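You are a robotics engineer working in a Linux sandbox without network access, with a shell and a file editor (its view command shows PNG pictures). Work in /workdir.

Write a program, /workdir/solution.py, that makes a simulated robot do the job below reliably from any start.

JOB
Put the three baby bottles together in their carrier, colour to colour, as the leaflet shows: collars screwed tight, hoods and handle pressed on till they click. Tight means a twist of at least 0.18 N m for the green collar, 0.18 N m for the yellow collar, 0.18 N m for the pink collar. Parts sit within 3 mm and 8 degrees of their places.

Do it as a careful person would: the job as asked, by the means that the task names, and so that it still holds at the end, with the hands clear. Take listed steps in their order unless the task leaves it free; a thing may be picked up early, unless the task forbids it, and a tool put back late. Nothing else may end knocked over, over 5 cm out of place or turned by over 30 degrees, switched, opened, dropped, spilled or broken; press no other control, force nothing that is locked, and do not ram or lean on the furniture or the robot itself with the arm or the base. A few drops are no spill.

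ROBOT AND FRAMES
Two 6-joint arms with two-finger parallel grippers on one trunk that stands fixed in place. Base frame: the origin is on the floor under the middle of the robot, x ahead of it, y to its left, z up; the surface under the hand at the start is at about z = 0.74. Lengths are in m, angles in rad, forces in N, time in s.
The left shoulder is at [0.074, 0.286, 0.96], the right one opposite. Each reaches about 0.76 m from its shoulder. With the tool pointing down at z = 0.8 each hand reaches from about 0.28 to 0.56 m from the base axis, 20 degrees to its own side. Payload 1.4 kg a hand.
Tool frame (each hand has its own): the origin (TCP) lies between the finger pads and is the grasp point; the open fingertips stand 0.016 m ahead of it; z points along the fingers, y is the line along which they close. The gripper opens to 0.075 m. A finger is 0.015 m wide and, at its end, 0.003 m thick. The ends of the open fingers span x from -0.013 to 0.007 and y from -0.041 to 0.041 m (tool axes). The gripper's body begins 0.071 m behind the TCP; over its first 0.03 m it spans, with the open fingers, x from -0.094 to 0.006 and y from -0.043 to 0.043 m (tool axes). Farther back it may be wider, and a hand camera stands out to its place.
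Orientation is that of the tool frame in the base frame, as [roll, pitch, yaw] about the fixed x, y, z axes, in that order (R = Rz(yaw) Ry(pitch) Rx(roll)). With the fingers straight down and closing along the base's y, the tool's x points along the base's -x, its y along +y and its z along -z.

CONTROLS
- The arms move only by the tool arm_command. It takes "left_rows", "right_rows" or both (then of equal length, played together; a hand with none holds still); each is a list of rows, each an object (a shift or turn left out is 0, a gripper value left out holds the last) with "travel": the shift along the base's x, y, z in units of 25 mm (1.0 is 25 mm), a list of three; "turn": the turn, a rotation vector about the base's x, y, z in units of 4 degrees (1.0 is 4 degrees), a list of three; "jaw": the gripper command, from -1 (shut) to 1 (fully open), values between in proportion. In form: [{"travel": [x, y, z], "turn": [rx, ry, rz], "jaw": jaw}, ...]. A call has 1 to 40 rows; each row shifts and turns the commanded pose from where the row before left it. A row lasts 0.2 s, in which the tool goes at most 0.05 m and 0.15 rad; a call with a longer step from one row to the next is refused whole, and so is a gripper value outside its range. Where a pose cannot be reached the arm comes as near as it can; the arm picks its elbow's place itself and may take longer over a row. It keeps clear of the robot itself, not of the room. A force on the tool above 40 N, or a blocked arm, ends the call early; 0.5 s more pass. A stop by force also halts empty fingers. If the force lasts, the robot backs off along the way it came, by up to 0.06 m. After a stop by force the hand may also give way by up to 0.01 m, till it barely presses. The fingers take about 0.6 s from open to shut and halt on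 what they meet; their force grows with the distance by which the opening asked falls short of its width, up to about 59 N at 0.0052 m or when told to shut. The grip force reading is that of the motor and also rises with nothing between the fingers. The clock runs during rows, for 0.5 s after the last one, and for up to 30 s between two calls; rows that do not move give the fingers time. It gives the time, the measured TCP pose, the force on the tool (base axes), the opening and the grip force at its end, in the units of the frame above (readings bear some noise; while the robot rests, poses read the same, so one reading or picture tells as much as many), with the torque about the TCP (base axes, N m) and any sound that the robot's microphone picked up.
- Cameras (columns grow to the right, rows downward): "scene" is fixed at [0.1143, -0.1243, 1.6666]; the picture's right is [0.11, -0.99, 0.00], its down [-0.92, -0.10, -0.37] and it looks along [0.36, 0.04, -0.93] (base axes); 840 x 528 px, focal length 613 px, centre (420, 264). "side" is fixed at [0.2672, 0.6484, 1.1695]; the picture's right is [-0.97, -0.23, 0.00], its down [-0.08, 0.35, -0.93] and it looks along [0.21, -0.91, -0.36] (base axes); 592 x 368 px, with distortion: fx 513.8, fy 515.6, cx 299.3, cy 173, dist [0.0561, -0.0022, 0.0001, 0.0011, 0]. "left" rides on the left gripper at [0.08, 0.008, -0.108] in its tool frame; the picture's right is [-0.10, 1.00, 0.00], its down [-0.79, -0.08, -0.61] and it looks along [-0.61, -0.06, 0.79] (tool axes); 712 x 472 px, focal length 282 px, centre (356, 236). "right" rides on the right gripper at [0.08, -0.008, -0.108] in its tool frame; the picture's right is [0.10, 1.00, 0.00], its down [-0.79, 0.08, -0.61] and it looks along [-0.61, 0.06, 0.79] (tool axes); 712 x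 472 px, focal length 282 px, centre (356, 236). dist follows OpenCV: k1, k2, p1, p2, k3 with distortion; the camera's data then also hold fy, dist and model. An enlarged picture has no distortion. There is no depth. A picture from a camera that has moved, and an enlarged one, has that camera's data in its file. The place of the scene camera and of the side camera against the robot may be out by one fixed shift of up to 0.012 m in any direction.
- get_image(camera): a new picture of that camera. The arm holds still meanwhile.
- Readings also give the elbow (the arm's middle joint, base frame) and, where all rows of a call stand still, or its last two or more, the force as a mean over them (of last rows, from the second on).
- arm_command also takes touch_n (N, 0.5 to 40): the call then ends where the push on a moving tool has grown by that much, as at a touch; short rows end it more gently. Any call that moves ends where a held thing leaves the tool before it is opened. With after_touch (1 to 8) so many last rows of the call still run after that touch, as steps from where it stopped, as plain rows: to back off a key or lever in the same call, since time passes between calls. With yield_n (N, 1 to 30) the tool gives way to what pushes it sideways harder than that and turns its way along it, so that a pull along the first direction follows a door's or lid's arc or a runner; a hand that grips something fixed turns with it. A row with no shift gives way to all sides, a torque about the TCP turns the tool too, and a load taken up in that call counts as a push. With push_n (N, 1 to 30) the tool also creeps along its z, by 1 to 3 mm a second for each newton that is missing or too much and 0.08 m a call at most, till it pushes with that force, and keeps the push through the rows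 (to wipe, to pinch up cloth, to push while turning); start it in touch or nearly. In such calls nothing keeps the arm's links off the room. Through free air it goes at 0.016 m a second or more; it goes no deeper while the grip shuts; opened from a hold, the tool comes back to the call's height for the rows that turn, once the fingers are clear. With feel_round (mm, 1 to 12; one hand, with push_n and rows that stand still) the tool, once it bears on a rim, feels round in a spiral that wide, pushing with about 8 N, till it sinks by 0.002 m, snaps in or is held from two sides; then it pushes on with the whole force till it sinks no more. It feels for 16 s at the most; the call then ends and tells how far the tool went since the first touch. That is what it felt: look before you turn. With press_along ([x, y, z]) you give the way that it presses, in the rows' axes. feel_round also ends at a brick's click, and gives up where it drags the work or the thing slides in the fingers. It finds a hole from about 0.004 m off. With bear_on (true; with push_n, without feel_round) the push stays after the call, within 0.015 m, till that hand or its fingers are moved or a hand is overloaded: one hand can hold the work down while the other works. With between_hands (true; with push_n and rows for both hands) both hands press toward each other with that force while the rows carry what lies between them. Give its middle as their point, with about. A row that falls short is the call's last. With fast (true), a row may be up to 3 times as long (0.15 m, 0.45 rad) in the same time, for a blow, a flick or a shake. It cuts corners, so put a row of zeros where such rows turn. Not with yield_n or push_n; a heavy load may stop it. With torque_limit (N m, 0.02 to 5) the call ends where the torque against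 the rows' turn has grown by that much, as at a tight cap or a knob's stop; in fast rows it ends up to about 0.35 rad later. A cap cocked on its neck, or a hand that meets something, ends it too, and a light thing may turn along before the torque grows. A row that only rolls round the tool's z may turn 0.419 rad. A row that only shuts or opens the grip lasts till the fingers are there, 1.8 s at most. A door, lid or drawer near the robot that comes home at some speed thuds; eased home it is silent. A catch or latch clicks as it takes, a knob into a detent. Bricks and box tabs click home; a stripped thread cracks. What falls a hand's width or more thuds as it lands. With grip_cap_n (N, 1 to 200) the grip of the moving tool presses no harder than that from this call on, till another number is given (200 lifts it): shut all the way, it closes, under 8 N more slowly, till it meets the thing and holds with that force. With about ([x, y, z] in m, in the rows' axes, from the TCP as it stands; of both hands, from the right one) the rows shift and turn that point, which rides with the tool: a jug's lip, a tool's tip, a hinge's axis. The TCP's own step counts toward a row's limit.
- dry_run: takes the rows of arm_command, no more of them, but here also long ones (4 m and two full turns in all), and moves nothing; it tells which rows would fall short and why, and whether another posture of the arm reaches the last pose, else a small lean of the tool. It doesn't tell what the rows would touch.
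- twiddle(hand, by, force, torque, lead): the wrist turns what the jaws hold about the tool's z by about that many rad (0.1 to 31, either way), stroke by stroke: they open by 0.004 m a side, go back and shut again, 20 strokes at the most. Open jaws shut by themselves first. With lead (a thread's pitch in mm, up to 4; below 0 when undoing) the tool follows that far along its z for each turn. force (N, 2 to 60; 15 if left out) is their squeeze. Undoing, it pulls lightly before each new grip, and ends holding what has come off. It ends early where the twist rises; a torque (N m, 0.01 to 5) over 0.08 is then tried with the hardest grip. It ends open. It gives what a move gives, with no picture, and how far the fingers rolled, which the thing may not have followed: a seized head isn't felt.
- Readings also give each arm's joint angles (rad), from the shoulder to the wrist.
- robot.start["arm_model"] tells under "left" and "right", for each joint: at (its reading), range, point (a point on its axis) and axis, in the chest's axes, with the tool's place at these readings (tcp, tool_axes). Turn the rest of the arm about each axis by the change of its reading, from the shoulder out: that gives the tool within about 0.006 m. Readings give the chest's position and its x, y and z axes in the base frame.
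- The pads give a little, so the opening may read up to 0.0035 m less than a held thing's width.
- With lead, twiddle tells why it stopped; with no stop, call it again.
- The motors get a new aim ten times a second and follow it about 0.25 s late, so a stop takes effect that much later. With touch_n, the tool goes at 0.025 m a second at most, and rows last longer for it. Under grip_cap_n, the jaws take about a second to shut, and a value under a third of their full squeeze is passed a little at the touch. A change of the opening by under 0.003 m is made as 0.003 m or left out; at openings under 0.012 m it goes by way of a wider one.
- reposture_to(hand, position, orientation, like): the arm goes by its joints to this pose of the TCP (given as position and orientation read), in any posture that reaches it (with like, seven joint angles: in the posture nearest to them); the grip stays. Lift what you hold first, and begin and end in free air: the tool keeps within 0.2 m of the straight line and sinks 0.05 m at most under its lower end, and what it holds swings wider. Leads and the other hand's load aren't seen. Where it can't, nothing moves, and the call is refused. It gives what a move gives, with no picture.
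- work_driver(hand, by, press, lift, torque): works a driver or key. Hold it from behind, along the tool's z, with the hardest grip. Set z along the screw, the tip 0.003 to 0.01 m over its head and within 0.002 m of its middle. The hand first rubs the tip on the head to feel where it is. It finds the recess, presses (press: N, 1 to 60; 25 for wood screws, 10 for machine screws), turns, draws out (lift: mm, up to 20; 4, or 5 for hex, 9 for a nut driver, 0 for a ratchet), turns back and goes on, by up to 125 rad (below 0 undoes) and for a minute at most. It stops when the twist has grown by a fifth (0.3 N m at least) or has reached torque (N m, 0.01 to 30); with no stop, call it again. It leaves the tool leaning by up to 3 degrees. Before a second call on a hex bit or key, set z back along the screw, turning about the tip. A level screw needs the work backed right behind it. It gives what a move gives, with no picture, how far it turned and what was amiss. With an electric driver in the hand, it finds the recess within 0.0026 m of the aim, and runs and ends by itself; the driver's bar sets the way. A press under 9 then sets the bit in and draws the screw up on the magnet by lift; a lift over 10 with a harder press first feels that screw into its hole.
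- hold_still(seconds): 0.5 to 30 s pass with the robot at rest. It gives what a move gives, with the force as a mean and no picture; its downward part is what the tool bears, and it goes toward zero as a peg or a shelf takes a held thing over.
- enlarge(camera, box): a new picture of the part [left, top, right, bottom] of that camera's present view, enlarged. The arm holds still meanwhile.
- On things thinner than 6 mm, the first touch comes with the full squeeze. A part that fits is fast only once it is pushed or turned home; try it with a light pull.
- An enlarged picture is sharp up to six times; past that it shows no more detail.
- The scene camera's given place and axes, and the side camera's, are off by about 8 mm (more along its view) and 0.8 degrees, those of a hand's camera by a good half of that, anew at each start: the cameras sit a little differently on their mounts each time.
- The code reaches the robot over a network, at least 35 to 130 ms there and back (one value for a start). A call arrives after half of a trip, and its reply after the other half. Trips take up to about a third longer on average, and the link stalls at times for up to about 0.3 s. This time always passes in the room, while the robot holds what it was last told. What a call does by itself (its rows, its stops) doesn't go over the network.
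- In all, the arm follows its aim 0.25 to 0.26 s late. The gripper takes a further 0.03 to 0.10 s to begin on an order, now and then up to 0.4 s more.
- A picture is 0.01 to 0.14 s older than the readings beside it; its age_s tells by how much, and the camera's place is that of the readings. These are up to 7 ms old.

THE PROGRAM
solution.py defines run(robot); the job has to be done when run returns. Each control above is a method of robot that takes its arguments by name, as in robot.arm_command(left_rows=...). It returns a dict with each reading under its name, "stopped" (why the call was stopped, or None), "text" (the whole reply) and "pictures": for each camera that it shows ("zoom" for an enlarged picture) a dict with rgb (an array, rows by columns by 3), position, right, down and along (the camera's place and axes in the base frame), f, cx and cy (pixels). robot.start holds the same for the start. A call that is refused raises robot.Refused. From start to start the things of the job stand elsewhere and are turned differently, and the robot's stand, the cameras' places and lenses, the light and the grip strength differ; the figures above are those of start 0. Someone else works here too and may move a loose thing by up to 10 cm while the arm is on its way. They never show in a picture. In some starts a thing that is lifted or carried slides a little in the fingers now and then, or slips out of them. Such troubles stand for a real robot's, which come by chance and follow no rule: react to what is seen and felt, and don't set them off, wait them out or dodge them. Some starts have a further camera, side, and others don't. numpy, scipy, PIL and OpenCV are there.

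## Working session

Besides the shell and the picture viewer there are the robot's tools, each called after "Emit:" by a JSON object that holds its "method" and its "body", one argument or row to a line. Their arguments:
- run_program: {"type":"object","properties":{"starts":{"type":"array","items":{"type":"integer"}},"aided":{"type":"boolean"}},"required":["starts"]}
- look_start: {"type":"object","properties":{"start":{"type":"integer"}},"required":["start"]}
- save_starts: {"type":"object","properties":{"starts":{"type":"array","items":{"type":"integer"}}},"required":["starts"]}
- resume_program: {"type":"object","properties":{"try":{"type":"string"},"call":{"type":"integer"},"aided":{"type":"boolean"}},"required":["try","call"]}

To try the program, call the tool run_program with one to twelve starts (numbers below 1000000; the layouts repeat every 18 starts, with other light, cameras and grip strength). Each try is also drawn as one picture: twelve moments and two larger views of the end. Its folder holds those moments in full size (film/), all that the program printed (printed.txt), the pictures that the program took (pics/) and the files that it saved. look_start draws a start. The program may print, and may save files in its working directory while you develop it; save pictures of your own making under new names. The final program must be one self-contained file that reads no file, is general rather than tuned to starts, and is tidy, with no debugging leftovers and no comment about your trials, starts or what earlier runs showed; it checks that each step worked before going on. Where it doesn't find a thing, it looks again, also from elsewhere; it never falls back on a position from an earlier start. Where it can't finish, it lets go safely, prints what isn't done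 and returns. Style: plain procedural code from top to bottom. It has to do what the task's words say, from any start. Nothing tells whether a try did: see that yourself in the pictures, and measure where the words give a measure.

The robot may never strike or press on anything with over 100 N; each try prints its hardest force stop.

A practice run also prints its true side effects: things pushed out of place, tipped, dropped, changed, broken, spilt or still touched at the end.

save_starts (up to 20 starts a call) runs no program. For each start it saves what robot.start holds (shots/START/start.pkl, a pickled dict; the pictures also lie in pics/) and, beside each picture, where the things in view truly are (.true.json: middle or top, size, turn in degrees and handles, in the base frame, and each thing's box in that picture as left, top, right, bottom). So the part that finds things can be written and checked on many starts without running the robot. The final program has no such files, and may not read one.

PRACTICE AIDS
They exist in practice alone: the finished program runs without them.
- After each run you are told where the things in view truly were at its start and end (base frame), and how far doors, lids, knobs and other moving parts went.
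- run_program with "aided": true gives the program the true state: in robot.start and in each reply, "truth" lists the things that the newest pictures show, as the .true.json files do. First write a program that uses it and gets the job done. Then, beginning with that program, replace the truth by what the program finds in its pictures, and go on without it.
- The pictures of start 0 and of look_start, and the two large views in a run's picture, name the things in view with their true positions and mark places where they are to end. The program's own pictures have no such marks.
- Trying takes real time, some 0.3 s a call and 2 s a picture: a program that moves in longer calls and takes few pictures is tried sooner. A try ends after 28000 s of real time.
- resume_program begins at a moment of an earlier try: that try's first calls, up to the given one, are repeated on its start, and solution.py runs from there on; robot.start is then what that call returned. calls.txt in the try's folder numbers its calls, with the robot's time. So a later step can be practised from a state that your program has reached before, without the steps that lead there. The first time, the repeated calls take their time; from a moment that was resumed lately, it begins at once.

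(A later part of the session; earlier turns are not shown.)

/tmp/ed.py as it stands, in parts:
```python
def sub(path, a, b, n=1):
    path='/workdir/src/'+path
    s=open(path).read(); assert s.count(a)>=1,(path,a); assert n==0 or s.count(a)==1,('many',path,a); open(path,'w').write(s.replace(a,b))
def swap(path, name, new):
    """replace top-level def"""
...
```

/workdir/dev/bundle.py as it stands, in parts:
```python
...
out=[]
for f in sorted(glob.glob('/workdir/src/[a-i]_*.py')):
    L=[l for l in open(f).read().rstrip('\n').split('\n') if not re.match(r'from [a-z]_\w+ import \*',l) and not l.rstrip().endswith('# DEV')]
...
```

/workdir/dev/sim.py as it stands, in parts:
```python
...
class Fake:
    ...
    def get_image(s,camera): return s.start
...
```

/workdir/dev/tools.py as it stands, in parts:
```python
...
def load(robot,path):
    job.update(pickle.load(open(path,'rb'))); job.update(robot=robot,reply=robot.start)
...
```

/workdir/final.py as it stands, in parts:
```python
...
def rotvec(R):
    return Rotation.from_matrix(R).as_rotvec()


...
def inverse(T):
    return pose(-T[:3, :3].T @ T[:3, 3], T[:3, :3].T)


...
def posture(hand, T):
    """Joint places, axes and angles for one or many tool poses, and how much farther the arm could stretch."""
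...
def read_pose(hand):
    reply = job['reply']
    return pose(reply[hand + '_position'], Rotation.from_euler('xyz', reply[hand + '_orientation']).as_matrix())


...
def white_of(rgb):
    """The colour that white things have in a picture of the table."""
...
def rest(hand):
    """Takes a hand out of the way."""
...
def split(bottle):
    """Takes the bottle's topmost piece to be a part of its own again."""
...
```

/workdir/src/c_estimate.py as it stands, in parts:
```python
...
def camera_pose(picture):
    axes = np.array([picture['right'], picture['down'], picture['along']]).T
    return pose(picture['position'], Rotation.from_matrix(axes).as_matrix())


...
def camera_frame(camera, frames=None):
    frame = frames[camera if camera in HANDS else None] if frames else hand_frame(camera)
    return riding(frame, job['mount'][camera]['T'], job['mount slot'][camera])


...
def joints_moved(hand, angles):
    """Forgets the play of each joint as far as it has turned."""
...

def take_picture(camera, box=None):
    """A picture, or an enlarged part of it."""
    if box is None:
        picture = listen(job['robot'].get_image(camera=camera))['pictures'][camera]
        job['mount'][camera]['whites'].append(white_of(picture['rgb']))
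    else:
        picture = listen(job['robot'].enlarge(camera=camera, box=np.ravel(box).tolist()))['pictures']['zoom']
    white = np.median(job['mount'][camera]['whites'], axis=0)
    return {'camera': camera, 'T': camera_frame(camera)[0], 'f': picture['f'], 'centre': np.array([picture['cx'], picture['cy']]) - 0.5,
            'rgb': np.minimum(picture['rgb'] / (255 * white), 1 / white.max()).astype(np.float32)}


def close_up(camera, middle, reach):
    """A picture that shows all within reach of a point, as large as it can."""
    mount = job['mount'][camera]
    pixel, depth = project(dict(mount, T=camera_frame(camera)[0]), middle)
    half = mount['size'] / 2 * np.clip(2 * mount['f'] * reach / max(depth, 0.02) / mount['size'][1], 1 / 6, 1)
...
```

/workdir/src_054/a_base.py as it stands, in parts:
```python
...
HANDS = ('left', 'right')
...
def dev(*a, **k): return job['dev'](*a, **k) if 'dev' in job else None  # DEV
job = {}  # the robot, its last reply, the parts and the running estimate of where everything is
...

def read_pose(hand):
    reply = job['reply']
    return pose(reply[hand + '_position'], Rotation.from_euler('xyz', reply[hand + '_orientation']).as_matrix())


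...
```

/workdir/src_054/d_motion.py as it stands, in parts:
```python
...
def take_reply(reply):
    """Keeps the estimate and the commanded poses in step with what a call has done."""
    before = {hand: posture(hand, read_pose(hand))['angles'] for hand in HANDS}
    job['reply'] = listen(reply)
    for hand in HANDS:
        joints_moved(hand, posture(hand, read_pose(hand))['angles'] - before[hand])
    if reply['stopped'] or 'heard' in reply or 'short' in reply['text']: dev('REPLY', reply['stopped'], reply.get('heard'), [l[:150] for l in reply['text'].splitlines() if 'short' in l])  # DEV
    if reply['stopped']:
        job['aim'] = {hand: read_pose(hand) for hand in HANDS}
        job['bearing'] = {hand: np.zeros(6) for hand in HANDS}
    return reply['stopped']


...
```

```bash
cd /workdir; cat src/i_steps.py; cat stub.py; cat dev/t_stale.py
```

```text
from h_hands import *
# ---------------------------------------------------------------- finding the kit

# heading outwards in degrees, and distance from the arm's base
OVERVIEWS = ((-12, 0.3), (-45, 0.36), (10, 0.3), (-25, 0.41), (-58, 0.33))


def overview_pose(hand, outwards, distance):
    return hand_at(hand, outwards * DEG * SIDE[hand], distance, 1.0, 12 * DEG)


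def see_fingers(hand):
    """Learns from the fingers' outline how the hand's camera sits."""
    observe([close_up(hand, tool_pose(hand)[:3, 3], 0.06)], [add_part('fingers', 'black', np.eye(4), np.zeros(6), hand)])


def survey():
    """Finds the kit, and ties both arms' estimates to it."""
    for hand in HANDS:
        rest(hand)
    find(sharp_picture('scene'), missing(), 0.7)
    for hand in HANDS:
        for outwards, distance in OVERVIEWS[:2]:
            travel(hand, overview_pose(hand, outwards, distance), 0.075)
            see_fingers(hand)
            view = look([hand])[0]
            review(view)
            find(view, missing(), 0.7)
        rest(hand)
    search(False)
    mark_patch()


def nearest_hands(point):
    return sorted(HANDS, key=lambda hand: np.linalg.norm(point - arm_base(hand)))


def look_closely(part, fallen):
    """Checks from near by that a part which was just found is one, and which way up it is."""
    middle = middle_of(part)
    for hand in nearest_hands(middle):
        rest(OTHER[hand])
        if watch(hand, [part], middle):
            look([hand])
            view = close_up(hand, middle_of(part), 0.02 + sight_of(part))
            job['parts'].remove(part)
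            if not any(np.linalg.norm(middle_of(part, T) - middle) < 0.03 and try_place(view, part, T, True) for T in part['guesses']):
                find(view, [part], fallen=fallen, area=middle[:2] + np.array([[-0.05], [0.05]]))
            dev('closely', part['name'], part in job['parts'], part_pose(part)[:3, 3], part_pose(part)[:3, 2], view=view, truth=part)  # DEV
            if part not in job['parts']:
                job['mistaken'].append((part['name'], middle))
            elif part_pose(part)[2, 2] > 0.995 and abs(part_pose(part)[2, 3] - TABLE) < 0.004:
                stands_at(part, TABLE)
            return


def search(fallen):
    """Looks for whatever is missing, from one place after another."""
    for camera, place in 2 * ([('scene', None)] + [(hand, place) for place in OVERVIEWS for hand in HANDS]):
        wanted = missing()
        if not wanted:
            break
        for hand in HANDS:
            if hand != camera:
                rest(hand)
        if place is None or travel(camera, overview_pose(camera, *place), 0.075):
            view = sharp_picture(camera)
            observe([view], job['parts'])
            review(view)
            for part in wanted:
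                any(try_place(view, part, T, True) for T in part['guesses'])
            find(view, missing(), fallen=fallen)
            dev('searched', camera, [part['name'] for part in missing()], view=view)  # DEV
            for part in wanted:
                if part in job['parts'] and part['kind'] != 'carrier':
                    look_closely(part, fallen)
    job['mistaken'] = []


# ---------------------------------------------------------------- the joints

HOOD_TOP = 45 * MM
PITCH = 3 * MM
COLLAR_HOME = 101.5 * MM
ROLL_LIMIT = 1.75


def join(part, bottle, foot):
    """From now on the part is a piece of the bottle."""
    bottle['pieces'].append(part['pieces'][0][:2] + (foot,))
    job['parts'], job['kit'] = ([other for other in job[name] if other is not part] for name in ('parts', 'kit'))


def split(bottle):
    """Takes the bottle's topmost piece to be a part of its own again."""
    kind, colour, foot = bottle['pieces'].pop()
    part = add_part(kind, colour, part_pose(bottle) @ pose(foot), [0.0015, 0.0015, 0.0007, 0.01, 0.01, 0])
    job['parts'].append(part)
    job['kit'].append(part)
    return part


def on_bottle(part, bottle):
    return apply(inverse(part_pose(bottle)), part_pose(part)[:3, 3])


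def lies_on(part, seat):
    """Whether a part seems to be on its seat; a collar may be some way down its thread."""
    aside, above, lean = off_seat(part, seat)
    return aside < 1.5 * seat['play'] and -0.008 < above < 1.2 * seat['proud'] and lean < 4 * DEG


def check_in_ring(bottle, seat):
    """Looks whether a bottle stands properly in its ring. If not, it counts as loose."""
    bottle['loose'] = True
    loosen(seat['base'], [0.001, 0.001, 0, 0, 0, 0.01])
    if sits(bottle, seat):
        stands_at(bottle, TABLE + PLATE)
        bottle['loose'] = False


def stand_in_ring(bottle, grip, seat):
    if lower_into(bottle, grip, seat, 0.001):
        let_go(bottle['holder'], bottle, grip)
        check_in_ring(bottle, seat)


def still_stands(bottle):
    """Goes to look at a bottle that was put in its ring. False if it has to be put there anew."""
    seat = make_seat('bottle', the('carrier'), bottle['colour'])
    for hand in HANDS:
        rest(hand)
    review(*look(['scene'], seat_point(seat), 0.2))
    for hand in nearest_hands(seat_point(seat)):
        if watch(hand, [bottle, seat['base']], seat_point(seat) + 0.03 * UP):
            look_at([seat['base']], [hand])
            check_in_ring(bottle, seat)
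            break
    return not bottle['loose']


def lay_on(part, grip, seat):
    if drop_on(part, grip, seat):
        join(part, seat['base'], seat['at'])


def top_offset(bottle):
    """How far off centre a bottle's topmost piece lies. None if it's gone or askew, and has to be laid on anew."""
    foot, top = bottle['pieces'][-1][2] * UP, split(bottle)
    if not any(look_at([top, bottle], HANDS, middle_of(top), reach) for reach in (0.045, 0.08)):
        top['guesses'] = [part_pose(top)]
        forget(top)
        return None
    off = on_bottle(top, bottle) * [1, 1, 0]
    dev('top off', top['name'], off * 1e3, '%.2f' % top['fit'])  # DEV
    if not lies_on(top, make_seat(top['kind'], bottle)):
        return None
    join(top, bottle, foot + off)
    return off


def lay_teat_on(teat, grip, seat):
    if top_offset(seat['base']) is not None:
        lay_on(teat, grip, seat)


def lay_collar_on(collar, grip, seat):
    """A collar only goes over a teat that lies well centred, and then draws it to the middle."""
    bottle, off = seat['base'], top_offset(seat['base'])
    if off is not None and drop_on(collar, grip, dict(seat, at=seat['at'] + off / 2)):
        bottle['pieces'][1:] = [(kind, colour, foot * UP) for kind, colour, foot in bottle['pieces'][1:]]
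        join(collar, bottle, seat['at'])


def press_hood_on(hood, grip, seat):
    """Lays a hood on its collar and presses it with the shut fingertips till it clicks."""
    hand, bottle = hood['holder'], seat['base']
    R = leaning(seat['yaw'], min(upright_tilt(in_hand(hood)), 60 * DEG))

    def goal(height):
        return pose(part_pose(hood)[:3, 3] + (HOOD_TOP + height) * UP - R @ FINGERTIP, R)

    if drop_on(hood, grip, seat):
        lift(hand, HOOD_TOP + 0.012)
        move(hand, [goal(0.015)], jaw=-1, grip_cap_n=15)
        for force in (15, 18, 22, 26):
            look_at([hood], HANDS, goal(0)[:3, 3], 0.06)
            creep(hand, goal(0.002))
            move(hand, [goal(-0.001)], 0.002)
            dev('  tip', (tool_pose(hand) - goal(0))[:3, 3] * 1e3, np.arccos(-R[2, 2]) / DEG)  # DEV
            press(hand, apply(tool_pose(hand), FINGERTIP), force)
            move(hand, [goal(0.02)], 0.01)
            loosen(bottle, [0.001, 0.001, 0, 0, 0, 0])
            if not sits(hood, seat) or clicked(seat):
                break
    if clicked(seat):
        join(hood, bottle, seat['at'])


def press_handle_on(handle, grip, seat):
    """Lets the handle down onto its peg, grips its knob hard and presses it till it clicks."""
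    hand = handle['holder']
    if not lower_into(handle, grip, seat, 0.003):
        return
    let_go(hand, handle, grip)
    for force in (19, 23, 27, 31):
        loosen(seat['base'], [0.002, 0.002, 0, 0, 0, 0.02])
        if clicked(seat) or not sits(handle, seat):
            break
        settle(hand, grasp_pose(grip_point(handle, grip), grip, seat['yaw'], np.arccos(-tool_pose(hand)[2, 2])), 0.002)
        set_jaws(hand, 0, grip_cap_n=200)
        if holds(hand, grip):
            press(hand, seat_point(seat), force)
        set_jaws(hand, grip['open'])
    handle['loose'] = not clicked(seat)


def twist_on(bottle):
    """Starts a collar on its thread by strokes about the upright, bearing down so that the bottle stays."""
    collar, grip = split(bottle), GRIPS['collar']
    collar['balks'] = list(bottle['balks'])
    stroke = longest_stroke(collar, bottle)
    if not np.isfinite(stroke['cost']):
        raise RuntimeError(f"no room to turn the {collar['name']}")
    hand, yaw = stroke['hand'], heading(stroke['hand'], part_pose(collar)[:3, 3]) + stroke['turn']
    angles = -np.arange(5 * DEG, stroke['span'] + DEG, 5 * DEG)
    dev('strokes', stroke)  # DEV
    if reach_round(collar, grip, stroke):
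        for turned in np.arange(stroke['span'], 720 * DEG, stroke['span']):
            set_jaws(hand, 0, grip_cap_n=30)
            T, foot = tool_pose(hand), part_pose(collar)[:3, 3]
            if abs(opening(hand) - grip['width']) < 0.003:
                move(hand, [T] + [raised(turn_about(foot, angle * UP) @ T, angle * PITCH / (2 * np.pi)) for angle in angles],
                     push=pressing(foot, 12))
                move(hand, [tool_pose(hand)])
            set_jaws(hand, grip['open'])
            loosen(collar, [0.002, 0.002, 0.0007, 0.01, 0.01, 0])
            loosen(bottle, [0.001, 0.001, 0, 0, 0, 0])
            loosen(the('carrier'), [0.0015, 0.0015, 0, 0, 0, 0.01])
            look_at([collar, bottle], [hand], foot, 0.06)
            foot = part_pose(collar)[:3, 3]
            move(hand, [grasp_pose(foot + 0.002 * UP, grip, yaw + angle, stroke['tilt']) for angle in np.r_[angles[::-2], 0]])
            look_at([collar, bottle], [hand], foot, 0.06)
            dev('stroke', on_bottle(collar, bottle) * 1e3, '%.2f' % collar['fit'], truth=collar)  # DEV
            if not shows(collar) and not look_at([collar], [hand], foot, 0.09):
                collar['guesses'] = [part_pose(collar)]
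                forget(collar)
                break
            if turned > 230 * DEG and on_bottle(collar, bottle)[2] < ON_BOTTLE['collar'] - 0.0013:
                job['started'].add(bottle['colour'])
                break
            settle(hand, grasp_pose(part_pose(collar)[:3, 3], grip, yaw, stroke['tilt']), 0.0015, 3)
        lift(hand, 0.06)
    if collar in job['parts'] and (bottle['colour'] in job['started'] or lies_on(collar, make_seat('collar', bottle))):
        join(collar, bottle, on_bottle(collar, bottle) * UP)
        bottle['balks'] = collar['balks']


def station(bottle):
    """A tool pose that holds the bottle out level, well over the table, where the other hand can turn it by its foot."""
    hand, local = bottle['holder'], inverse(in_hand(bottle))
    options = []
    for x, y, z, bearing, slope in itertools.product((0.32, 0.38), (0.0, -0.06), (1.1, 1.16, 1.22), (60, 75), (0, 12, 24)):
        axis = np.cos(slope * DEG) * level(bearing * DEG * SIDE[hand]) + np.sin(slope * DEG) * UP
        feet = np.array([pose([x, y * SIDE[hand], z], turn_onto(UP, axis) @ rot(UP * roll)) for roll in np.arange(0, 360, 15) * DEG])
        own = reach_slack(hand, feet @ local)
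        angles, other = joints_for(OTHER[hand], np.concatenate([feet @ pose(UP * depth) for depth in (0.012, -0.08)]))
        options.append((min(own.max(), other[abs(angles[:, 5]) < ROLL_LIMIT + 0.1].min()) - 0.1 * z, feet[own.argmax()] @ local))
        job['st'] = max(job.get('st', (-9,)), (options[-1][0], x, y, z, bearing, slope, own.max(), options[-1][0] + 0.1 * z))  # DEV
    return max(options, key=lambda option: option[0])[1]


def roll(hand, angle, step, **options):
    aim, count = job['aim'][hand], int(np.ceil(abs(angle) / step))
    return command(hand, [aim @ pose(np.zeros(3), rot(UP * angle * (i + 1) / count)) for i in range(count)], **options)


def wrist_roll(hand, T=None):
    return posture(hand, read_pose(hand) if T is None else T)['angles'][5]


def twist_felt(hand, axis):
    return np.array(job['reply'][hand + '_moment']) @ axis


def turn_bottle(hand, turner, axis, step):
    """One stroke of the turning hand. True if the collar came up tight in it."""
    idle = twist_felt(hand, axis)
    set_jaws(turner, 0, grip_cap_n=45)
    dev('grip', opening(turner), '%.2f %.2f' % (idle, twist_felt(hand, axis)), job['reply'][hand + '_ft_force'], job['reply'][turner + '_ft_force'])  # DEV
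    while opening(turner) > 0.04 and wrist_roll(turner) < ROLL_LIMIT - 0.2:
        stopped = roll(turner, ROLL_LIMIT - wrist_roll(turner), step, torque_limit=0.2)
        dev('rolled', '%.2f' % wrist_roll(turner), '%.2f %.2f' % (twist_felt(hand, axis) - idle, -twist_felt(turner, axis)), stopped)  # DEV
        if not stopped:
            break
        for _ in range(16):
            roll(turner, 0.025, 0.025)
            held, turning = twist_felt(hand, axis) - idle, -twist_felt(turner, axis)
            dev('  twist %.2f %.2f lag %.3f' % (held, turning, trail(turner)[5]))  # DEV
            if (held > 0.28 and turning > 0.5) or turning > 0.75:
                roll(turner, -0.15, 0.05)
                return held > 0.2
    return False


def screw_tight(bottle, grip):
    """One hand holds the collar while the other turns the bottle by its foot till both feel the twist."""
    hand, turner = bottle['holder'], OTHER[bottle['holder']]
    rest(turner)
    if not travel(hand, station(bottle)) or not holds(hand, grip) or not see_held(bottle, [hand]):
        return
    spin = min((pose(np.zeros(3), rot(UP * angle)) for angle in np.arange(0, 360, 5) * DEG),
               key=lambda spin: abs(wrist_roll(turner, part_pose(bottle) @ spin)))

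    def goal(back, turn=-ROLL_LIMIT):
        T = part_pose(bottle) @ pose((0.012 - back) * UP) @ spin
        return T @ pose(np.zeros(3), rot(UP * (turn - wrist_roll(turner, T))))

    if travel(turner, goal(0.09), 0.075):
        look_at([bottle], HANDS, middle_of(bottle), 0.1)
        move(turner, [goal(0.04)], 0.01)
        for _ in range(6):
            if not holds(hand, grip) or not see_held(bottle, [hand]):
                break
            settle(turner, goal(0), 0.002, 3)
            look([turner], part_pose(bottle)[:3, 3], 0.06)
            settle(turner, goal(0), 0.0015, 3)
            kind, colour, foot = bottle['pieces'][-1]
            to_go = foot[2] - COLLAR_HOME - 2 * ROLL_LIMIT * PITCH / (2 * np.pi)
            tight = turn_bottle(hand, turner, part_pose(bottle)[:3, 2], 0.12 if to_go > PITCH / 3 else 0.05)
            bottle['pieces'][-1] = (kind, colour, (COLLAR_HOME + max(to_go, 0) * (not tight)) * UP)
            set_jaws(turner, 0.075)
            if tight:
                job['tight'].add(colour)
                break
            roll(turner, -ROLL_LIMIT - wrist_roll(turner), 0.13)
        move(turner, [goal(0.09, wrist_roll(turner))], 0.015)
    rest(turner)


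# ---------------------------------------------------------------- the job

JOINTS = {'bottle': stand_in_ring, 'vent': lay_on, 'teat': lay_teat_on, 'collar': lay_collar_on, 'hood': press_hood_on, 'handle': press_handle_on}


def has(bottle, kind):
    return any(piece[0] == kind for piece in bottle['pieces'])


def open_seats(kind):
    """The seats that still wait for a part of this kind, by colour."""
    if kind == 'handle':
        return {'white': make_seat(kind, the('carrier'))} if the(kind)['loose'] else {}
    bottles = {colour: the('bottle', colour) for colour in COLOURS}
    if kind == 'bottle':
        return {colour: make_seat(kind, the('carrier'), colour) for colour, bottle in bottles.items() if bottle['loose']}
    return {colour: make_seat(kind, bottle) for colour, bottle in bottles.items() if not has(bottle, kind)}


def loose_parts():
    return [part for part in job['parts'] if part['loose'] and part['kind'] != 'carrier']


def deliver(part, grip, seat):
    """Makes the joint of a held part; where that fails, the part is left on its seat or on the table for another try."""
    hand, part['guesses'] = part['holder'], places_on(seat)
    if bring_over(part, grip, seat):
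        dev(checkpoint='over')  # DEV
        JOINTS[part['kind']](part, grip, seat)
    if part['holder']:
        lift_clear(part)
        rest(OTHER[hand])
        set_down(part, grip, free_spots(part, seat_point(seat)))
    elif opening(hand) > 0.02:
        lift(hand, max(headroom(part, grip), seat['clears']) + 0.013)


def tighten(bottle):
    """Takes a bottle out by its collar, screws that tight and puts the bottle back."""
    dev('== tighten', checkpoint='twisted')  # DEV
    grip = dict(GRIPS['collar'], tip=bottle['pieces'][-1][2][2] + GRIPS['collar']['tip'], force=200)
    costs = taking_costs(bottle, grip)
    carry = best_carry(costs, costs)
    if take(bottle, grip, carry):
        bottle['loose'] = True
        screw_tight(bottle, grip)
        dev('tight' if bottle['colour'] in job['tight'] else 'NOT TIGHT', truth=bottle)  # DEV
        if holds(carry['hand'], grip):
            see_held(bottle, [carry['hand']])
        deliver(bottle, grip, make_seat('bottle', the('carrier'), bottle['colour']))
    elif bottle in missing():
        job['started'].discard(bottle['colour'])


def shift(part, avoid):
    """Stands a part upright on a better spot of the table. False if there is no way to."""
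    spots = free_spots(part, avoid)
    carry = best_shift(part, spots)
    dev('SHIFT', part['name'], part_pose(part)[:3, 3], part_pose(part)[:3, 2], {k: v for k, v in carry.items() if k != 'grip'}, carry.get('grip', {}).get('tip'), checkpoint='shift')  # DEV
    part['shifts'] += np.isfinite(carry['cost'])
    if np.isfinite(carry['cost']) and take(part, carry['grip'], carry):
        set_down(part, carry['grip'], spots)
    return np.isfinite(carry['cost'])


def make_way(part):
    """Moves a part that can't be carried straight to its seat, or first what stands in the way of moving it."""
    place = middle_of(part)
    distances = [(np.linalg.norm(middle_of(other) - place), other) for other in loose_parts() if other is not part and other['shifts'] < 4]
    near = blocking = [other for distance, other in sorted(distances, key=lambda pair: pair[0]) if distance < 0.22]
    cost_of = sweeping_cost if taking_cost(part, near) > 8 and taking_cost(part, near) > sweeping_cost(part, near) else taking_cost
    bearable = cost_of(part, near) + 2.5
    for other in near[::-1]:
        fewer = [each for each in blocking if each is not other]
        blocking = fewer if cost_of(part, fewer) <= bearable else blocking
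    if any(shift(other, place) for other in blocking) or cost_of is sweeping_cost and sweep(part):
        return
    if shift(part, place if upright(part) else np.zeros(3)) or sweep(part):
        return
    if not np.isfinite(bearable) or not any(shift(other, place) for other in near):
        raise RuntimeError(f"the {part['name']} is out of reach")


def gets_shut_in(part):
    """Whether a part that can be moved now would be hard to get at once the bottles stand in the carrier."""
    if part['kind'] == 'bottle' or not upright(part):
        return False
    now, later = (taking_cost(part, loose_parts(), later) for later in (False, True))
    return later > 5 and (now < later - 0.5 if np.isfinite(now) else best_sweep(part, loose_parts()) is not None)


def suits(part, colour):
    return part['colour'] == colour or part['colour'] not in COLOURS


def fit_one(kind, seats):
    """Fits the easiest part of a kind."""
    parts, grip = [part for part in loose_parts() if part['kind'] == kind], GRIPS[kind]
    for part in parts:
        seat = next((seat for colour, seat in seats.items() if suits(part, colour) and lies_on(part, seat)), None)
        if seat and kind in ('vent', 'teat', 'collar'):
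            return join(part, seat['base'], seat['at'])
        if seat and kind == 'bottle' and (still_stands(part) or part in missing()):
            return
        if perched(part) or not upright(part):
            return make_way(part)
    if kind == 'bottle':
        for part in filter(gets_shut_in, loose_parts()):
            return make_way(part)
    taking = [taking_costs(part, grip) for part in parts]
    placing = {colour: placing_costs(seat, grip) for colour, seat in seats.items()}
    pairings = [[(best_carry(costs, placing[colour]), part, seats[colour]) for part, costs, colour in zip(parts, taking, order)]
                for order in itertools.permutations(seats)
                if all(map(suits, parts, order))]
    pairing = min(pairings, key=lambda pairs: sum(min(pair[0]['cost'], 20) for pair in pairs))
    carry, part, seat = min(pairing, key=lambda pair: pair[0]['cost'])
    dev('== next', part['name'], part_pose(part)[:2, 3], carry['hand'], '%.1f' % carry['cost'], checkpoint=kind)  # DEV
    if carry['cost'] > 12:
        return make_way(part)
    if take(part, grip, carry):
        deliver(part, grip, seat)
        if kind in ON_BOTTLE and not has(seat['base'], kind):
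            still_stands(seat['base'])


def advance():
    """Does the next thing that the leaflet asks for. False when nothing is left."""
    search(True)
    if missing():
        raise RuntimeError('not found: ' + ', '.join(part['name'] for part in missing()))
    slack = [the('bottle', colour) for colour in COLOURS if has(the('bottle', colour), 'collar') and colour not in job['tight']]
    for kind in JOINTS:
        if kind == 'collar' and slack:
            (tighten if slack[0]['colour'] in job['started'] else twist_on)(slack[0])
            return True
        if open_seats(kind):
            fit_one(kind, open_seats(kind))
            return True
    return False


def leave_off():
    """Puts down what a hand still holds and takes both hands clear."""
    for part in [part for part in job['parts'] if part['holder']]:
        set_down(part, GRIPS[part['kind']], free_spots(part, np.zeros(3)))
    for hand in HANDS:
        rest(hand)


def attempt(step):
    """Runs a step; whatever stops it, the program goes on. True if it ran to its end."""
    try:
        step()
        return True
    except Exception as trouble:
        import traceback; dev('TROUBLE', traceback.format_exc()[-900:])  # DEV
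        print('Stopped:', trouble)
        return False


def assemble():
    for _ in range(70):
        if not advance() and all(still_stands(the('bottle', colour)) for colour in COLOURS):
            return


def run(robot):
    start_job(robot)
    list_kit()
    attempt(survey)
    for _ in range(3):
        finished = attempt(assemble)
        attempt(leave_off)
        if finished:
            break
    undone = [f'{colour} {kind}' for kind in JOINTS for colour in open_seats(kind)]
    undone += [f'tightening the {colour} collar' for colour in COLOURS if colour not in job['tight']]
    print('Not done: ' + ', '.join(undone) if undone else 'All three bottles are put together in the carrier.')
import sys; sys.path.insert(0,'/workdir/dev')
import hooks, i_steps
def run(robot): hooks.guarded(i_steps.run,robot)
from t_look import *
from tools import unkeep
import json
run='/workdir/runs/'+sys.argv[1]
J=[(f,json.load(open(f))) for f in sorted(glob.glob(run+'/pics/*.json'),key=lambda f:int(os.path.basename(f).split('_')[0])) if 'true' not in f]
P=np.array([d['position'] for f,d in J]); F=np.array([d['f'] for f,d in J]); C=np.array([d['cx'] for f,d in J])
out=[]
for k in sorted(glob.glob(run+'/k_*.pkl')):
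    vs,d=pickle.load(open(k,'rb')); job.clear(); job.update(d)
    for v in vs:
        h=v['camera']
        if h not in HANDS: continue
        T=read_pose(h)@job['mount'][h]['T']; i=np.argmin(np.linalg.norm(P-T[:3,3],axis=1)+abs(F-v['f'])+abs(C-.5-v['centre'][0]))
        E=inverse(T)@camera_pose(J[i][1]); out.append((np.linalg.norm(E[:3,3])*1e3,np.linalg.norm(rotvec(E[:3,:3]))*1e3,k[-7:-4],h,J[i][1].get('age_s')))
out.sort(reverse=True); print(len(out),np.percentile([o[0] for o in out],[50,90,99]).round(2)); [print('%.1f mm %.1f mrad'%o[:2],o[2:]) for o in out[:8]]
print([o for o in out if o[2] in('333','346','378')])
```

```bash
cd /workdir; cat dev/hooks.py; head -30 runs/054_start95/calls.txt; ls runs/054_start95 | head -20; grep -n "reply'\]" src/*.py | grep -v "# DEV"
```

```text
from tools import *
import tools,traceback,os
KEEP=True
class Counting:
    def __init__(s,r,n=0): s.r=r; s.n=n; s.start=r.start; s.Refused=r.Refused; s.truth=None; s.spent={}
    def __getattr__(s,k):
        def f(**a):
            s.n+=1; t=time.time(); r=getattr(s.r,k)(**a); c=s.spent.setdefault(k,[0,0]); c[0]+=1; c[1]+=time.time()-t
            if r.get('truth'): s.truth=r['truth']
            return r
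        return f
def fmt(a):
    if isinstance(a,np.ndarray): return np.array2string(a,precision=3 if abs(a).max()<1.3 and a.size==3 or a.size==2 and abs(a).max()<.8 else 1,suppress_small=True)
    if isinstance(a,float): return ('%.4f' if abs(a)<.08 else '%.2f')%a
    if isinstance(a,dict): return ' '.join(f'{k}={fmt(v)}' for k,v in a.items())
    return str(a)
def install(robot,n=0,pictures=True):
    R=Counting(robot,n); log=open('log.txt','w'); T0=time.time()
    def hook(*a,view=None,quiet=False,truth=None,checkpoint=None,keep=False):
        if keep:
            if KEEP and (len(keep)>1 or any(p['holder'] for p in job['parts'])): tools.keep(keep,'%03d'%(job.get('n',0)+1))
            return
        s=' '.join(fmt(x) for x in a)
        if view is not None:
            if pictures or not quiet: draw(view,f'c{R.n} '+s[:60])
            s+=f" [v{job.get('n')} {view['camera']} "+' '.join(f"{p['kind'][:2]}{f:.2f}/{n}" for p in job['parts'] for c,f,n in p.get('per',[]) if c==view['camera'] and n and (view['f']>400 and view['camera']!='scene' or f<.5))+']'
        if truth is not None and R.truth:
            tp=[t for t in truth_parts(R.truth) if t[0]==truth['kind'] and t[1]==truth['colour']]
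            if tp:
                t=min(tp,key=lambda t:np.linalg.norm(t[2][:3,3]-part_pose(truth)[:3,3]))[3]; s+=f" TRUE {t['centre'][:2]} z{t['foot_top_z'][0]} y{t['yaw']} t{t['tilt']}"
        if checkpoint:
            d={k:v for k,v in job.items() if k not in('robot','dev','reply')}; d['last']={k:v for k,v in job['reply'].items() if k not in('pictures','truth')}
            pickle.dump(d,open(f'c{R.n}.pkl','wb')); s+=f' <{checkpoint} c{R.n}>'
        print(f"{time.time()-T0:.0f}s c{R.n} t{job['reply']['t']:.0f}",s,file=log,flush=True)
        if a and isinstance(a[0],str) and a[0].split()[0].isupper() and a[0]!='REPLY': print(f'c{R.n}',s[:200])
    job['dev']=hook
    return R,log,T0
def restore(R,path):
    d=pickle.load(open(path,'rb')); job.update(d); job.update(robot=R,reply=d['last'])
def guarded(f,robot,path=None,pictures=True):
    R,log,T0=install(robot,int(os.path.basename(path)[1:-4]) if path else 0,pictures)
    if path: restore(R,path)
    try: f(R)
    except Exception: s=traceback.format_exc(); print(s[-500:]); print(s,file=log)
    print('real %.0fs'%(time.time()-T0),'calls',R.n,'cpu %.0f'%time.process_time(),'rss',__import__('resource').getrusage(0).ru_maxrss//1000); log.close()
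1 0.1 s get_image
2 0.3 s get_image
3 0.5 s get_image
4 2.4 s arm_command
5 5.3 s arm_command
6 5.4 s enlarge
7 5.5 s enlarge
8 5.7 s enlarge
9 5.8 s enlarge
10 9.6 s arm_command
11 9.7 s enlarge
12 9.8 s get_image
13 12.3 s arm_command
14 12.4 s enlarge
15 12.6 s get_image
16 16.3 s arm_command
17 18.6 s arm_command
18 18.8 s enlarge
19 18.9 s get_image
20 21.1 s arm_command
21 21.2 s enlarge
22 21.4 s get_image
23 25.2 s arm_command
24 29.4 s arm_command
25 34.0 s arm_command
26 34.1 s get_image
27 36.6 s arm_command
28 36.7 s enlarge
29 37.9 s arm_command
30 40.7 s arm_command
c1003.pkl
c1026.pkl
c103.pkl
c1119.pkl
c1143.pkl
c119.pkl
c131.pkl
c148.pkl
c167.pkl
c185.pkl
c197.pkl
c211.pkl
c225.pkl
c228.pkl
c23.pkl
c244.pkl
c306.pkl
c322.pkl
c340.pkl
c355.pkl
src/a_base.py:191:    reply = job['reply']
src/a_base.py:196:    return job['reply'][hand + '_width']
src/d_motion.py:21:    job['reply'] = listen(reply)
src/d_motion.py:51:    return job['reply']['stopped']
src/h_hands.py:38:    if opening(hand) > 0.6 * grip['width'] and job['reply'][hand + '_gripper_force'] < 2:
src/i_steps.py:283:    return np.array(job['reply'][hand + '_moment']) @ axis
```

```bash
cd /workdir/dev; for s in 95 96 101 106; do timeout 250 python3 t_stale.py 054_start$s; done
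```

```text
287 [0.94 1.36 7.35]
9.1 mm 32.3 mrad ('333', 'right', 0.106)
7.5 mm 23.1 mrad ('378', 'right', 0.097)
7.3 mm 27.4 mrad ('345', 'right', 0.114)
7.3 mm 27.4 mrad ('342', 'right', 0.114)
5.4 mm 16.2 mrad ('391', 'right', 0.102)
4.9 mm 15.7 mrad ('390', 'right', 0.111)
4.9 mm 15.7 mrad ('387', 'right', 0.111)
1.8 mm 2.6 mrad ('346', 'right', 0.106)
[(np.float64(9.142967785174548), np.float64(32.29243137136099), '333', 'right', 0.106), (np.float64(7.506788355255217), np.float64(23.115029350103615), '378', 'right', 0.097), (np.float64(1.7787711249842415), np.float64(2.587079523973241), '346', 'right', 0.106), (np.float64(0.994907093307779), np.float64(1.485954020401988), '333', 'left', 0.109), (np.float64(0.7313080504647275), np.float64(2.7932569032955112), '346', 'left', 0.118), (np.float64(0.5363549262622354), np.float64(1.405757983997183), '378', 'left', 0.099)]
251 [0.79 1.18 1.74]
1.8 mm 2.0 mrad ('275', 'right', 0.047)
1.8 mm 0.9 mrad ('027', 'right', 0.045)
1.8 mm 2.4 mrad ('273', 'right', 0.047)
1.7 mm 2.1 mrad ('271', 'right', 0.033)
1.7 mm 1.5 mrad ('122', 'right', 0.049)
1.6 mm 0.4 mrad ('234', 'right', 0.03)
1.6 mm 2.1 mrad ('123', 'right', 0.053)
1.6 mm 2.0 mrad ('125', 'right', 0.025)
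[(np.float64(0.9016073302756875), np.float64(1.0213037911328726), '346', 'right', 0.051), (np.float64(0.7772863133369341), np.float64(2.5493525556143983), '346', 'left', 0.051)]
253 [0.81 1.32 1.72]
2.1 mm 1.9 mrad ('074', 'right', 0.111)
1.8 mm 3.0 mrad ('204', 'right', 0.083)
1.7 mm 2.0 mrad ('211', 'right', 0.099)
1.7 mm 2.2 mrad ('249', 'left', 0.113)
1.7 mm 4.6 mrad ('087', 'left', 0.103)
1.7 mm 3.1 mrad ('158', 'right', 0.103)
1.7 mm 2.4 mrad ('256', 'left', 0.101)
1.6 mm 2.5 mrad ('253', 'right', 0.109)
[(np.float64(0.7360984426799938), np.float64(1.9112097346432664), '333', 'left', 0.093), (np.float64(0.46438417581941555), np.float64(3.8230624287153), '333', 'right', 0.082)]
259 [0.93 1.49 2.47]
2.8 mm 4.0 mrad ('199', 'right', 0.035)
2.5 mm 5.0 mrad ('226', 'right', 0.046)
2.5 mm 4.9 mrad ('124', 'right', 0.031)
2.4 mm 4.0 mrad ('229', 'right', 0.029)
2.3 mm 3.7 mrad ('233', 'right', 0.04)
2.3 mm 4.5 mrad ('231', 'right', 0.05)
2.1 mm 1.8 mrad ('281', 'left', 0.042)
2.0 mm 3.7 mrad ('175', 'left', 0.024)
[(np.float64(1.0276031958674707), np.float64(2.717262659669216), '333', 'left', 0.048), (np.float64(0.9126485507105734), np.float64(2.604638004745502), '333', 'right', 0.031)]
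```

```bash
cd /workdir/dev; cat > t_stale2.py <<'E'
from t_look import *
import json
run='/workdir/runs/'+sys.argv[1]
J=[(f,json.load(open(f))) for f in sorted(glob.glob(run+'/pics/*.json'),key=lambda f:int(os.path.basename(f).split('_')[0])) if 'true' not in f]
P=np.array([d['position'] for f,d in J]); F=np.array([d['f'] for f,d in J]); C=np.array([d['cx'] for f,d in J])
out={'left':[],'right':[]}
for k in sorted(glob.glob(run+'/k_*.pkl')):
    vs,d=pickle.load(open(k,'rb')); job.clear(); job.update(d)
    for v in vs:
        h=v['camera']
        if h not in HANDS: continue
        T=read_pose(h)@job['mount'][h]['T']; i=np.argmin(np.linalg.norm(P-T[:3,3],axis=1)+abs(F-v['f'])+abs(C-.5-v['centre'][0]))
        E=inverse(T)@camera_pose(J[i][1]); out[h].append(np.r_[E[:3,3],rotvec(E[:3,:3])]*1e3)
np.set_printoptions(precision=2,suppress=True,linewidth=150)
for h in out:
    a=np.array(out[h]); print(h,len(a),'median',np.median(a,0),'mad',1.48*np.median(abs(a-np.median(a,0)),0)); print(a[20:32])
print(J[5][1]); print({k:v for k,v in job['reply'].items() if k not in('pictures','truth')})
E
python3 t_stale2.py 054_start96; python3 t_stale2.py 054_start106 | head -3
```

```text
left 118 median [ 0.25 -0.37 -0.56  0.87 -1.84  0.7 ] mad [0.25 0.22 0.14 0.78 1.05 0.71]
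[[ 0.11 -0.73 -0.49  1.8  -2.21 -0.27]
 [ 0.26 -0.45 -0.81  1.67 -1.55  1.01]
 [ 0.31 -0.58 -0.54  0.94 -3.65  0.7 ]
 [ 0.19 -0.63 -0.52  0.26 -1.25  1.27]
 [-0.03 -0.7  -0.54  1.27 -0.29  1.56]
 [-0.01 -0.53 -0.45  0.41 -0.72  1.26]
 [ 0.48 -0.38 -0.44  0.5  -1.75  1.87]
 [ 0.19 -0.38 -0.66  0.61 -2.04  0.77]
 [-0.06 -0.35 -0.66  0.8  -0.54  0.09]
 [-0.09 -0.41 -0.53  0.81 -0.63  0.06]
 [ 0.27 -0.13 -0.4   1.69  0.39  1.25]
 [ 0.42  0.03 -0.52  1.07  1.02  1.36]]
right 133 median [-0.17 -0.61  0.14  0.81 -0.66 -0.1 ] mad [0.48 0.29 0.18 0.84 0.81 0.49]
[[-0.03 -0.78  0.17  1.49 -0.07 -1.33]
 [-0.36 -0.61  0.32 -0.11 -0.83  0.16]
 [ 0.25 -0.48  0.19  1.73  0.15 -0.68]
 [ 0.16 -0.57  0.12  1.05 -0.31 -0.45]
 [-0.5  -0.83  0.95  0.82  0.89 -0.28]
 [-0.58 -0.53  0.44  0.25  0.01  0.03]
 [-0.72 -0.81  0.14 -0.85  0.55 -0.61]
 [-0.73 -0.49  0.1   1.15 -1.2   0.18]
 [-0.73 -0.49  0.1   1.26 -1.08  0.23]
 [-0.43 -0.33  0.33  0.21 -1.62 -0.06]
 [-0.33 -0.55  0.26 -1.17  0.43  0.52]
 [-0.08 -0.48  0.37  1.2  -0.42  1.37]]
{'position': [0.1886, 0.0636, 1.0921], 'right': [0.1019, 0.9948, -0.0013], 'down': [0.7761, -0.0788, 0.6257], 'along': [0.6223, -0.0647, -0.78], 'f': 281.6, 'cx': 356.0, 'cy': 236.0, 'age_s': 0.033}
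{'stopped': None, 'text': "t: 1729.4\nleft_position: [0.2486, 0.4686, 1.0182]\nleft_orientation: [3.128, 0.192, -2.559]\nleft_ft_force: [2.4, 0.7, 0.8]\nleft_moment: [0.02, -0.06, -0.01]\nleft_width: 0.075\nleft_gripper_force: 0.1\nleft_joint angles: [-0.714, -0.073, 0.0, 1.73, 1.293, 1.56, -0.127]\nleft_elbow: [0.0599, 0.3, 1.2232]\nright_position: [0.4627, -0.1682, 0.9202]\nright_orientation: [-3.138, 0.042, 2.805]\nright_ft_force: [-0.8, 0.0, -0.1]\nright_moment: [0.05, 0.02, 0.12]\nright_width: 0.075\nright_gripper_force: 0.0\nright_joint angles: [0.267, 0.747, 0.0, 1.03, 1.332, 1.597, 0.604]\nright_elbow: [0.252, -0.2471, 1.1541]\nright joints allow a turn about the tool's z of: [1.396, -2.793]\nchest position: [0.0001, -0.0001, 0.96]\nchest axes: [[1.0, 0.0, 0.0], [0.0, 1.0, 0.0], [0.0, 0.0, 1.0]]", 't': 1729.4, 'left_position': [0.2486, 0.4686, 1.0182], 'left_orientation': [3.128, 0.192, -2.559], 'left_ft_force': [2.4, 0.7, 0.8], 'left_moment': [0.02, -0.06, -0.01], 'left_width': 0.075, 'left_gripper_force': 0.1, 'left_joint angles': [-0.714, -0.073, 0.0, 1.73, 1.293, 1.56, -0.127], 'left_elbow': [0.0599, 0.3, 1.2232], 'right_position': [0.4627, -0.1682, 0.9202], 'right_orientation': [-3.138, 0.042, 2.805], 'right_ft_force': [-0.8, 0.0, -0.1], 'right_moment': [0.05, 0.02, 0.12], 'right_width': 0.075, 'right_gripper_force': 0.0, 'right_joint angles': [0.267, 0.747, 0.0, 1.03, 1.332, 1.597, 0.604], 'right_elbow': [0.252, -0.2471, 1.1541], "right joints allow a turn about the tool's z of": [1.396, -2.793], 'chest position': [0.0001, -0.0001, 0.96], 'chest axes': [[1.0, 0.0, 0.0], [0.0, 1.0, 0.0], [0.0, 0.0, 1.0]]}
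left 126 median [ 0.55  0.01 -0.04 -0.06  0.36 -1.19] mad [0.28 0.23 0.22 0.74 0.81 0.56]
[[ 0.48  0.15  0.23  0.32 -0.62 -2.24]
 [ 0.27  0.17  0.23  0.94  0.5  -1.21]
```

```bash
cd /workdir/dev; cat > t_stale3.py <<'E'
from t_look import *
import json
run='/workdir/runs/'+sys.argv[1]
J=[(f,json.load(open(f))) for f in sorted(glob.glob(run+'/pics/*.json'),key=lambda f:int(os.path.basename(f).split('_')[0])) if 'true' not in f]
P=np.array([d['position'] for f,d in J]); F=np.array([d['f'] for f,d in J]); C=np.array([d['cx'] for f,d in J])
np.set_printoptions(precision=4,suppress=True,linewidth=150)
for k in sys.argv[2:]:
    vs,d=pickle.load(open(run+f'/k_{k}.pkl','rb')); job.clear(); job.update(d)
    for v in vs:
        h=v['camera']
        if h!='right': continue
        T=read_pose(h)@job['mount'][h]['T']; i=np.argmin(np.linalg.norm(P-T[:3,3],axis=1)+abs(F-v['f'])+abs(C-.5-v['centre'][0]))
        print(k,T[:3,3],job['reply']['t'],job['reply']['right_joint angles'], posture(h,job['aim'][h])['angles'],posture(h,read_pose(h))['angles'])
        for j in range(i-4,i+8): print('   ',os.path.basename(J[j][0]),J[j][1]['position'],J[j][1]['along'],'<' if j==i else '')
E
python3 t_stale3.py 054_start95 333 378; grep -n "v33[0-4]\|v37[6-9]" ../runs/054_start95/log.txt | cut -c1-220
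```

```text
333 [ 0.5293 -0.1903  0.8799] 1618.7 [0.375, 1.093, 0.0, 0.778, 1.168, 1.047, -1.115] [ 0.3775  1.1061  0.7716  1.1592  0.5298 -1.1093] [ 0.3745  1.0931  0.7796  1.1672  0.5228 -1.1153]
    1070_zoom.json [0.3606, 0.0258, 0.962] [0.6618, -0.7098, -0.2411] 
    1072_zoom.json [0.3614, 0.0258, 0.9575] [0.6575, -0.7149, -0.2379] 
    1075_zoom.json [0.3614, 0.0259, 0.9808] [0.6539, -0.7121, -0.2555] 
    1079_zoom.json [0.4101, 0.1987, 0.9975] [0.7974, -0.5467, -0.2555] 
    1080_zoom.json [0.536, -0.187, 0.8852] [-0.0787, 0.927, -0.3667] <
    1081_zoom.json [0.4101, 0.1988, 0.9973] [0.7973, -0.5466, -0.256] 
    1082_left.json [0.4101, 0.1988, 0.9973] [0.7973, -0.5466, -0.2561] 
    1083_right.json [0.5352, -0.1871, 0.8833] [-0.0805, 0.9263, -0.368] 
    1084_left.json [0.4101, 0.1989, 0.9972] [0.7973, -0.5465, -0.2563] 
    1085_right.json [0.5351, -0.1871, 0.8831] [-0.0807, 0.9263, -0.3681] 
    1088_zoom.json [0.409, 0.198, 0.9963] [0.7963, -0.5458, -0.2605] 
    1089_zoom.json [0.542, -0.183, 0.8687] [-0.0772, 0.9284, -0.3634] 
378 [ 0.5281 -0.1845  0.8727] 1790.8 [0.387, 1.096, 0.0, 0.806, 1.122, 1.061, -1.096] [ 0.3852  1.1083  0.7995  1.1302  0.5151 -1.1017] [ 0.3882  1.0953  0.8075  1.1222  0.5081 -1.0957]
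    1189_zoom.json [0.2828, 0.0851, 0.9652] [0.6424, -0.728, -0.2393] 
    1191_zoom.json [0.2835, 0.0878, 0.9561] [0.6421, -0.7274, -0.2421] 
    1194_zoom.json [0.2828, 0.0899, 0.9811] [0.6399, -0.7285, -0.2442] 
    1198_zoom.json [0.4099, 0.1984, 0.999] [0.7942, -0.5548, -0.2479] 
    1199_zoom.json [0.5333, -0.1816, 0.8772] [-0.0751, 0.9227, -0.3783] <
    1200_zoom.json [0.4098, 0.1984, 0.9988] [0.794, -0.5548, -0.2483] 
    1201_left.json [0.4098, 0.1984, 0.9988] [0.794, -0.5548, -0.2484] 
    1202_right.json [0.5318, -0.182, 0.8748] [-0.0777, 0.9217, -0.38] 
    1203_left.json [0.4098, 0.1984, 0.9987] [0.7939, -0.5547, -0.2487] 
    1204_right.json [0.5317, -0.1819, 0.8746] [-0.0779, 0.9217, -0.3801] 
    1207_zoom.json [0.41, 0.1986, 0.9965] [0.7945, -0.5549, -0.2467] 
    1208_zoom.json [0.5428, -0.1787, 0.8744] [-0.0734, 0.9276, -0.3662] 
1076:2296s c1008 t1603  [v330 left ha0.87/267]
1077:2297s c1010 t1604  [v331 left ha0.89/266]
1079:2300s c1013 t1607  [v332 left ]
1083:2311s c1017 t1619  [v333 left ha0.93/374 bo0.89/196 bo0.82/326 bo0.93/14]
1084:2311s c1017 t1619  [v334 right ha0.32/213 bo0.20/123 bo0.04/249 bo0.07/91 ca0.03/389]
1240:2451s c1127 t1775  [v376 left bo0.91/222 ha0.89/265]
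1242:2454s c1130 t1778  [v377 left bo0.46/140]
1246:2466s c1134 t1791  [v378 left bo0.85/180 bo0.83/320 ha0.96/366]
1247:2466s c1134 t1791  [v379 right bo0.03/94 bo0.01/231 bo0.09/68 ca0.05/352 ha0.24/199]
```

```bash
cd /workdir; cat > /tmp/e1.py <<'E'
import sys; sys.path.insert(0,'/tmp'); from ed import *
import os; os.chdir('/workdir/src')
swap('c_estimate.py','listen','''def joint_angles(reply):
    return np.array([posture(hand, read_pose(hand, reply))['angles'] for hand in HANDS])


def listen(reply):
    job['clicks'] += any(sound in str(reply.get('heard')) for sound in ('click', 'snap'))
    return reply


def take_readings(reply):
    for hand, turns in zip(HANDS, joint_angles(reply) - joint_angles(job['reply'])):
        joints_moved(hand, turns)
    job['reply'] = reply
''')
swap('c_estimate.py','take_picture','''def take_picture(camera, box=None):
    """A picture, or an enlarged part of it, once both arms have come to rest."""
    for _ in range(5):
        robot = job['robot']
        reply = listen(robot.get_image(camera=camera) if box is None else robot.enlarge(camera=camera, box=np.ravel(box).tolist()))
        if abs(joint_angles(reply) - joint_angles(job['reply'])).max() < 0.005:
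            break
        dev('UNSTILL', camera, (joint_angles(reply) - joint_angles(job['reply'])) * 1e3)  # DEV
        take_readings(reply)
    picture = reply['pictures'][camera if box is None else 'zoom']
    if box is None:
        job['mount'][camera]['whites'].append(white_of(picture['rgb']))
    white = np.median(job['mount'][camera]['whites'], axis=0)
    return {'camera': camera, 'T': camera_frame(camera)[0], 'f': picture['f'], 'centre': np.array([picture['cx'], picture['cy']]) - 0.5,
            'rgb': np.minimum(picture['rgb'] / (255 * white), 1 / white.max()).astype(np.float32)}
''')
sub('d_motion.py','''    before = {hand: posture(hand, read_pose(hand))['angles'] for hand in HANDS}
    job['reply'] = listen(reply)
    for hand in HANDS:
        joints_moved(hand, posture(hand, read_pose(hand))['angles'] - before[hand])
''','''    take_readings(listen(reply))
''')
sub('a_base.py','''def read_pose(hand):
    reply = job['reply']
''','''def read_pose(hand, reply=None):
    reply = reply or job['reply']
''')
E
cat /tmp/ed.py; python3 /tmp/e1.py; diff src/c_estimate.py src_054/c_estimate.py | head -80
cat > solution.py <<'E'
import numpy as np
def run(robot):
    r=robot.get_image(camera='left'); print({k:v for k,v in r.items() if k not in('pictures','truth','text')})
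    r=robot.arm_command(left_rows=[{'travel':[0,1.5,0.5]}]*3); print(r['left_position'],r['left_orientation'],r['t'])
    for i in range(4):
        r=robot.enlarge(camera='left',box=[0,0,300,200]); print(r['left_position'],r['left_orientation'],r['t'],r['pictures']['zoom']['position'])
    print({k:v for k,v in r.items() if k not in('pictures','truth','text')})
E
```

```text
def sub(path, a, b, n=1):
    path='/workdir/src/'+path
    s=open(path).read(); assert s.count(a)>=1,(path,a); assert n==0 or s.count(a)==1,('many',path,a); open(path,'w').write(s.replace(a,b))
def swap(path, name, new):
    """replace top-level def"""
    import re
    path='/workdir/src/'+path
    s=open(path).read(); m=re.search(r'^def '+name+r'\(.*?(?=^\S|\Z)',s.replace('def '+name+'(','def '+name+'(',1),re.S|re.M)
    i=s.index('def '+name+'('); assert i==0 or s[i-1]=='\n'
    m=re.search(r'\n\n\n(?=\S)',s[i:]); j=i+m.start() if m else len(s.rstrip('\n'))
    open(path,'w').write(s[:i]+new.strip('\n')+s[j:] if new else s[:i]+s[j+3:])
174,178d173
< def play_of(hand):
<     """The place of an arm's play in the estimate."""
<     return job['arm slot'][hand].start + 12 + np.arange(6)
< 
< 
181c176,177
<     kept, index = np.exp(-np.sqrt(abs(angles) / 0.3)), play_of(hand)
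---
>     kept = np.exp(-np.sqrt(abs(angles) / 0.3))
>     index = job['arm slot'][hand].start + 12 + np.arange(6)
382,383c378
<     """Updates the estimate from pictures of one moment, and gives their sights; what doesn't fit is left out.
<     With reaches, it looks only near by, in pixels."""
---
>     """Updates the estimate from pictures of one moment; what doesn't fit is left out. With reaches, only near by, in pixels."""
402d396
<     return sights
429,432d422
< def joint_angles(reply):
<     return np.array([posture(hand, read_pose(hand, reply))['angles'] for hand in HANDS])
< 
< 
438,443d427
< def take_readings(reply):
<     for hand, turns in zip(HANDS, joint_angles(reply) - joint_angles(job['reply'])):
<         joints_moved(hand, turns)
<     job['reply'] = reply
< 
< 
445,453c429
<     """A picture, or an enlarged part of it, once both arms have come to rest."""
<     for _ in range(5):
<         robot = job['robot']
<         reply = listen(robot.get_image(camera=camera) if box is None else robot.enlarge(camera=camera, box=np.ravel(box).tolist()))
<         if abs(joint_angles(reply) - joint_angles(job['reply'])).max() < 0.005:
<             break
<         dev('UNSTILL', camera, (joint_angles(reply) - joint_angles(job['reply'])) * 1e3)  # DEV
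<         take_readings(reply)
<     picture = reply['pictures'][camera if box is None else 'zoom']
---
>     """A picture, or an enlarged part of it."""
454a431
>         picture = listen(job['robot'].get_image(camera=camera))['pictures'][camera]
455a433,434
>     else:
>         picture = listen(job['robot'].enlarge(camera=camera, box=np.ravel(box).tolist()))['pictures']['zoom']
```

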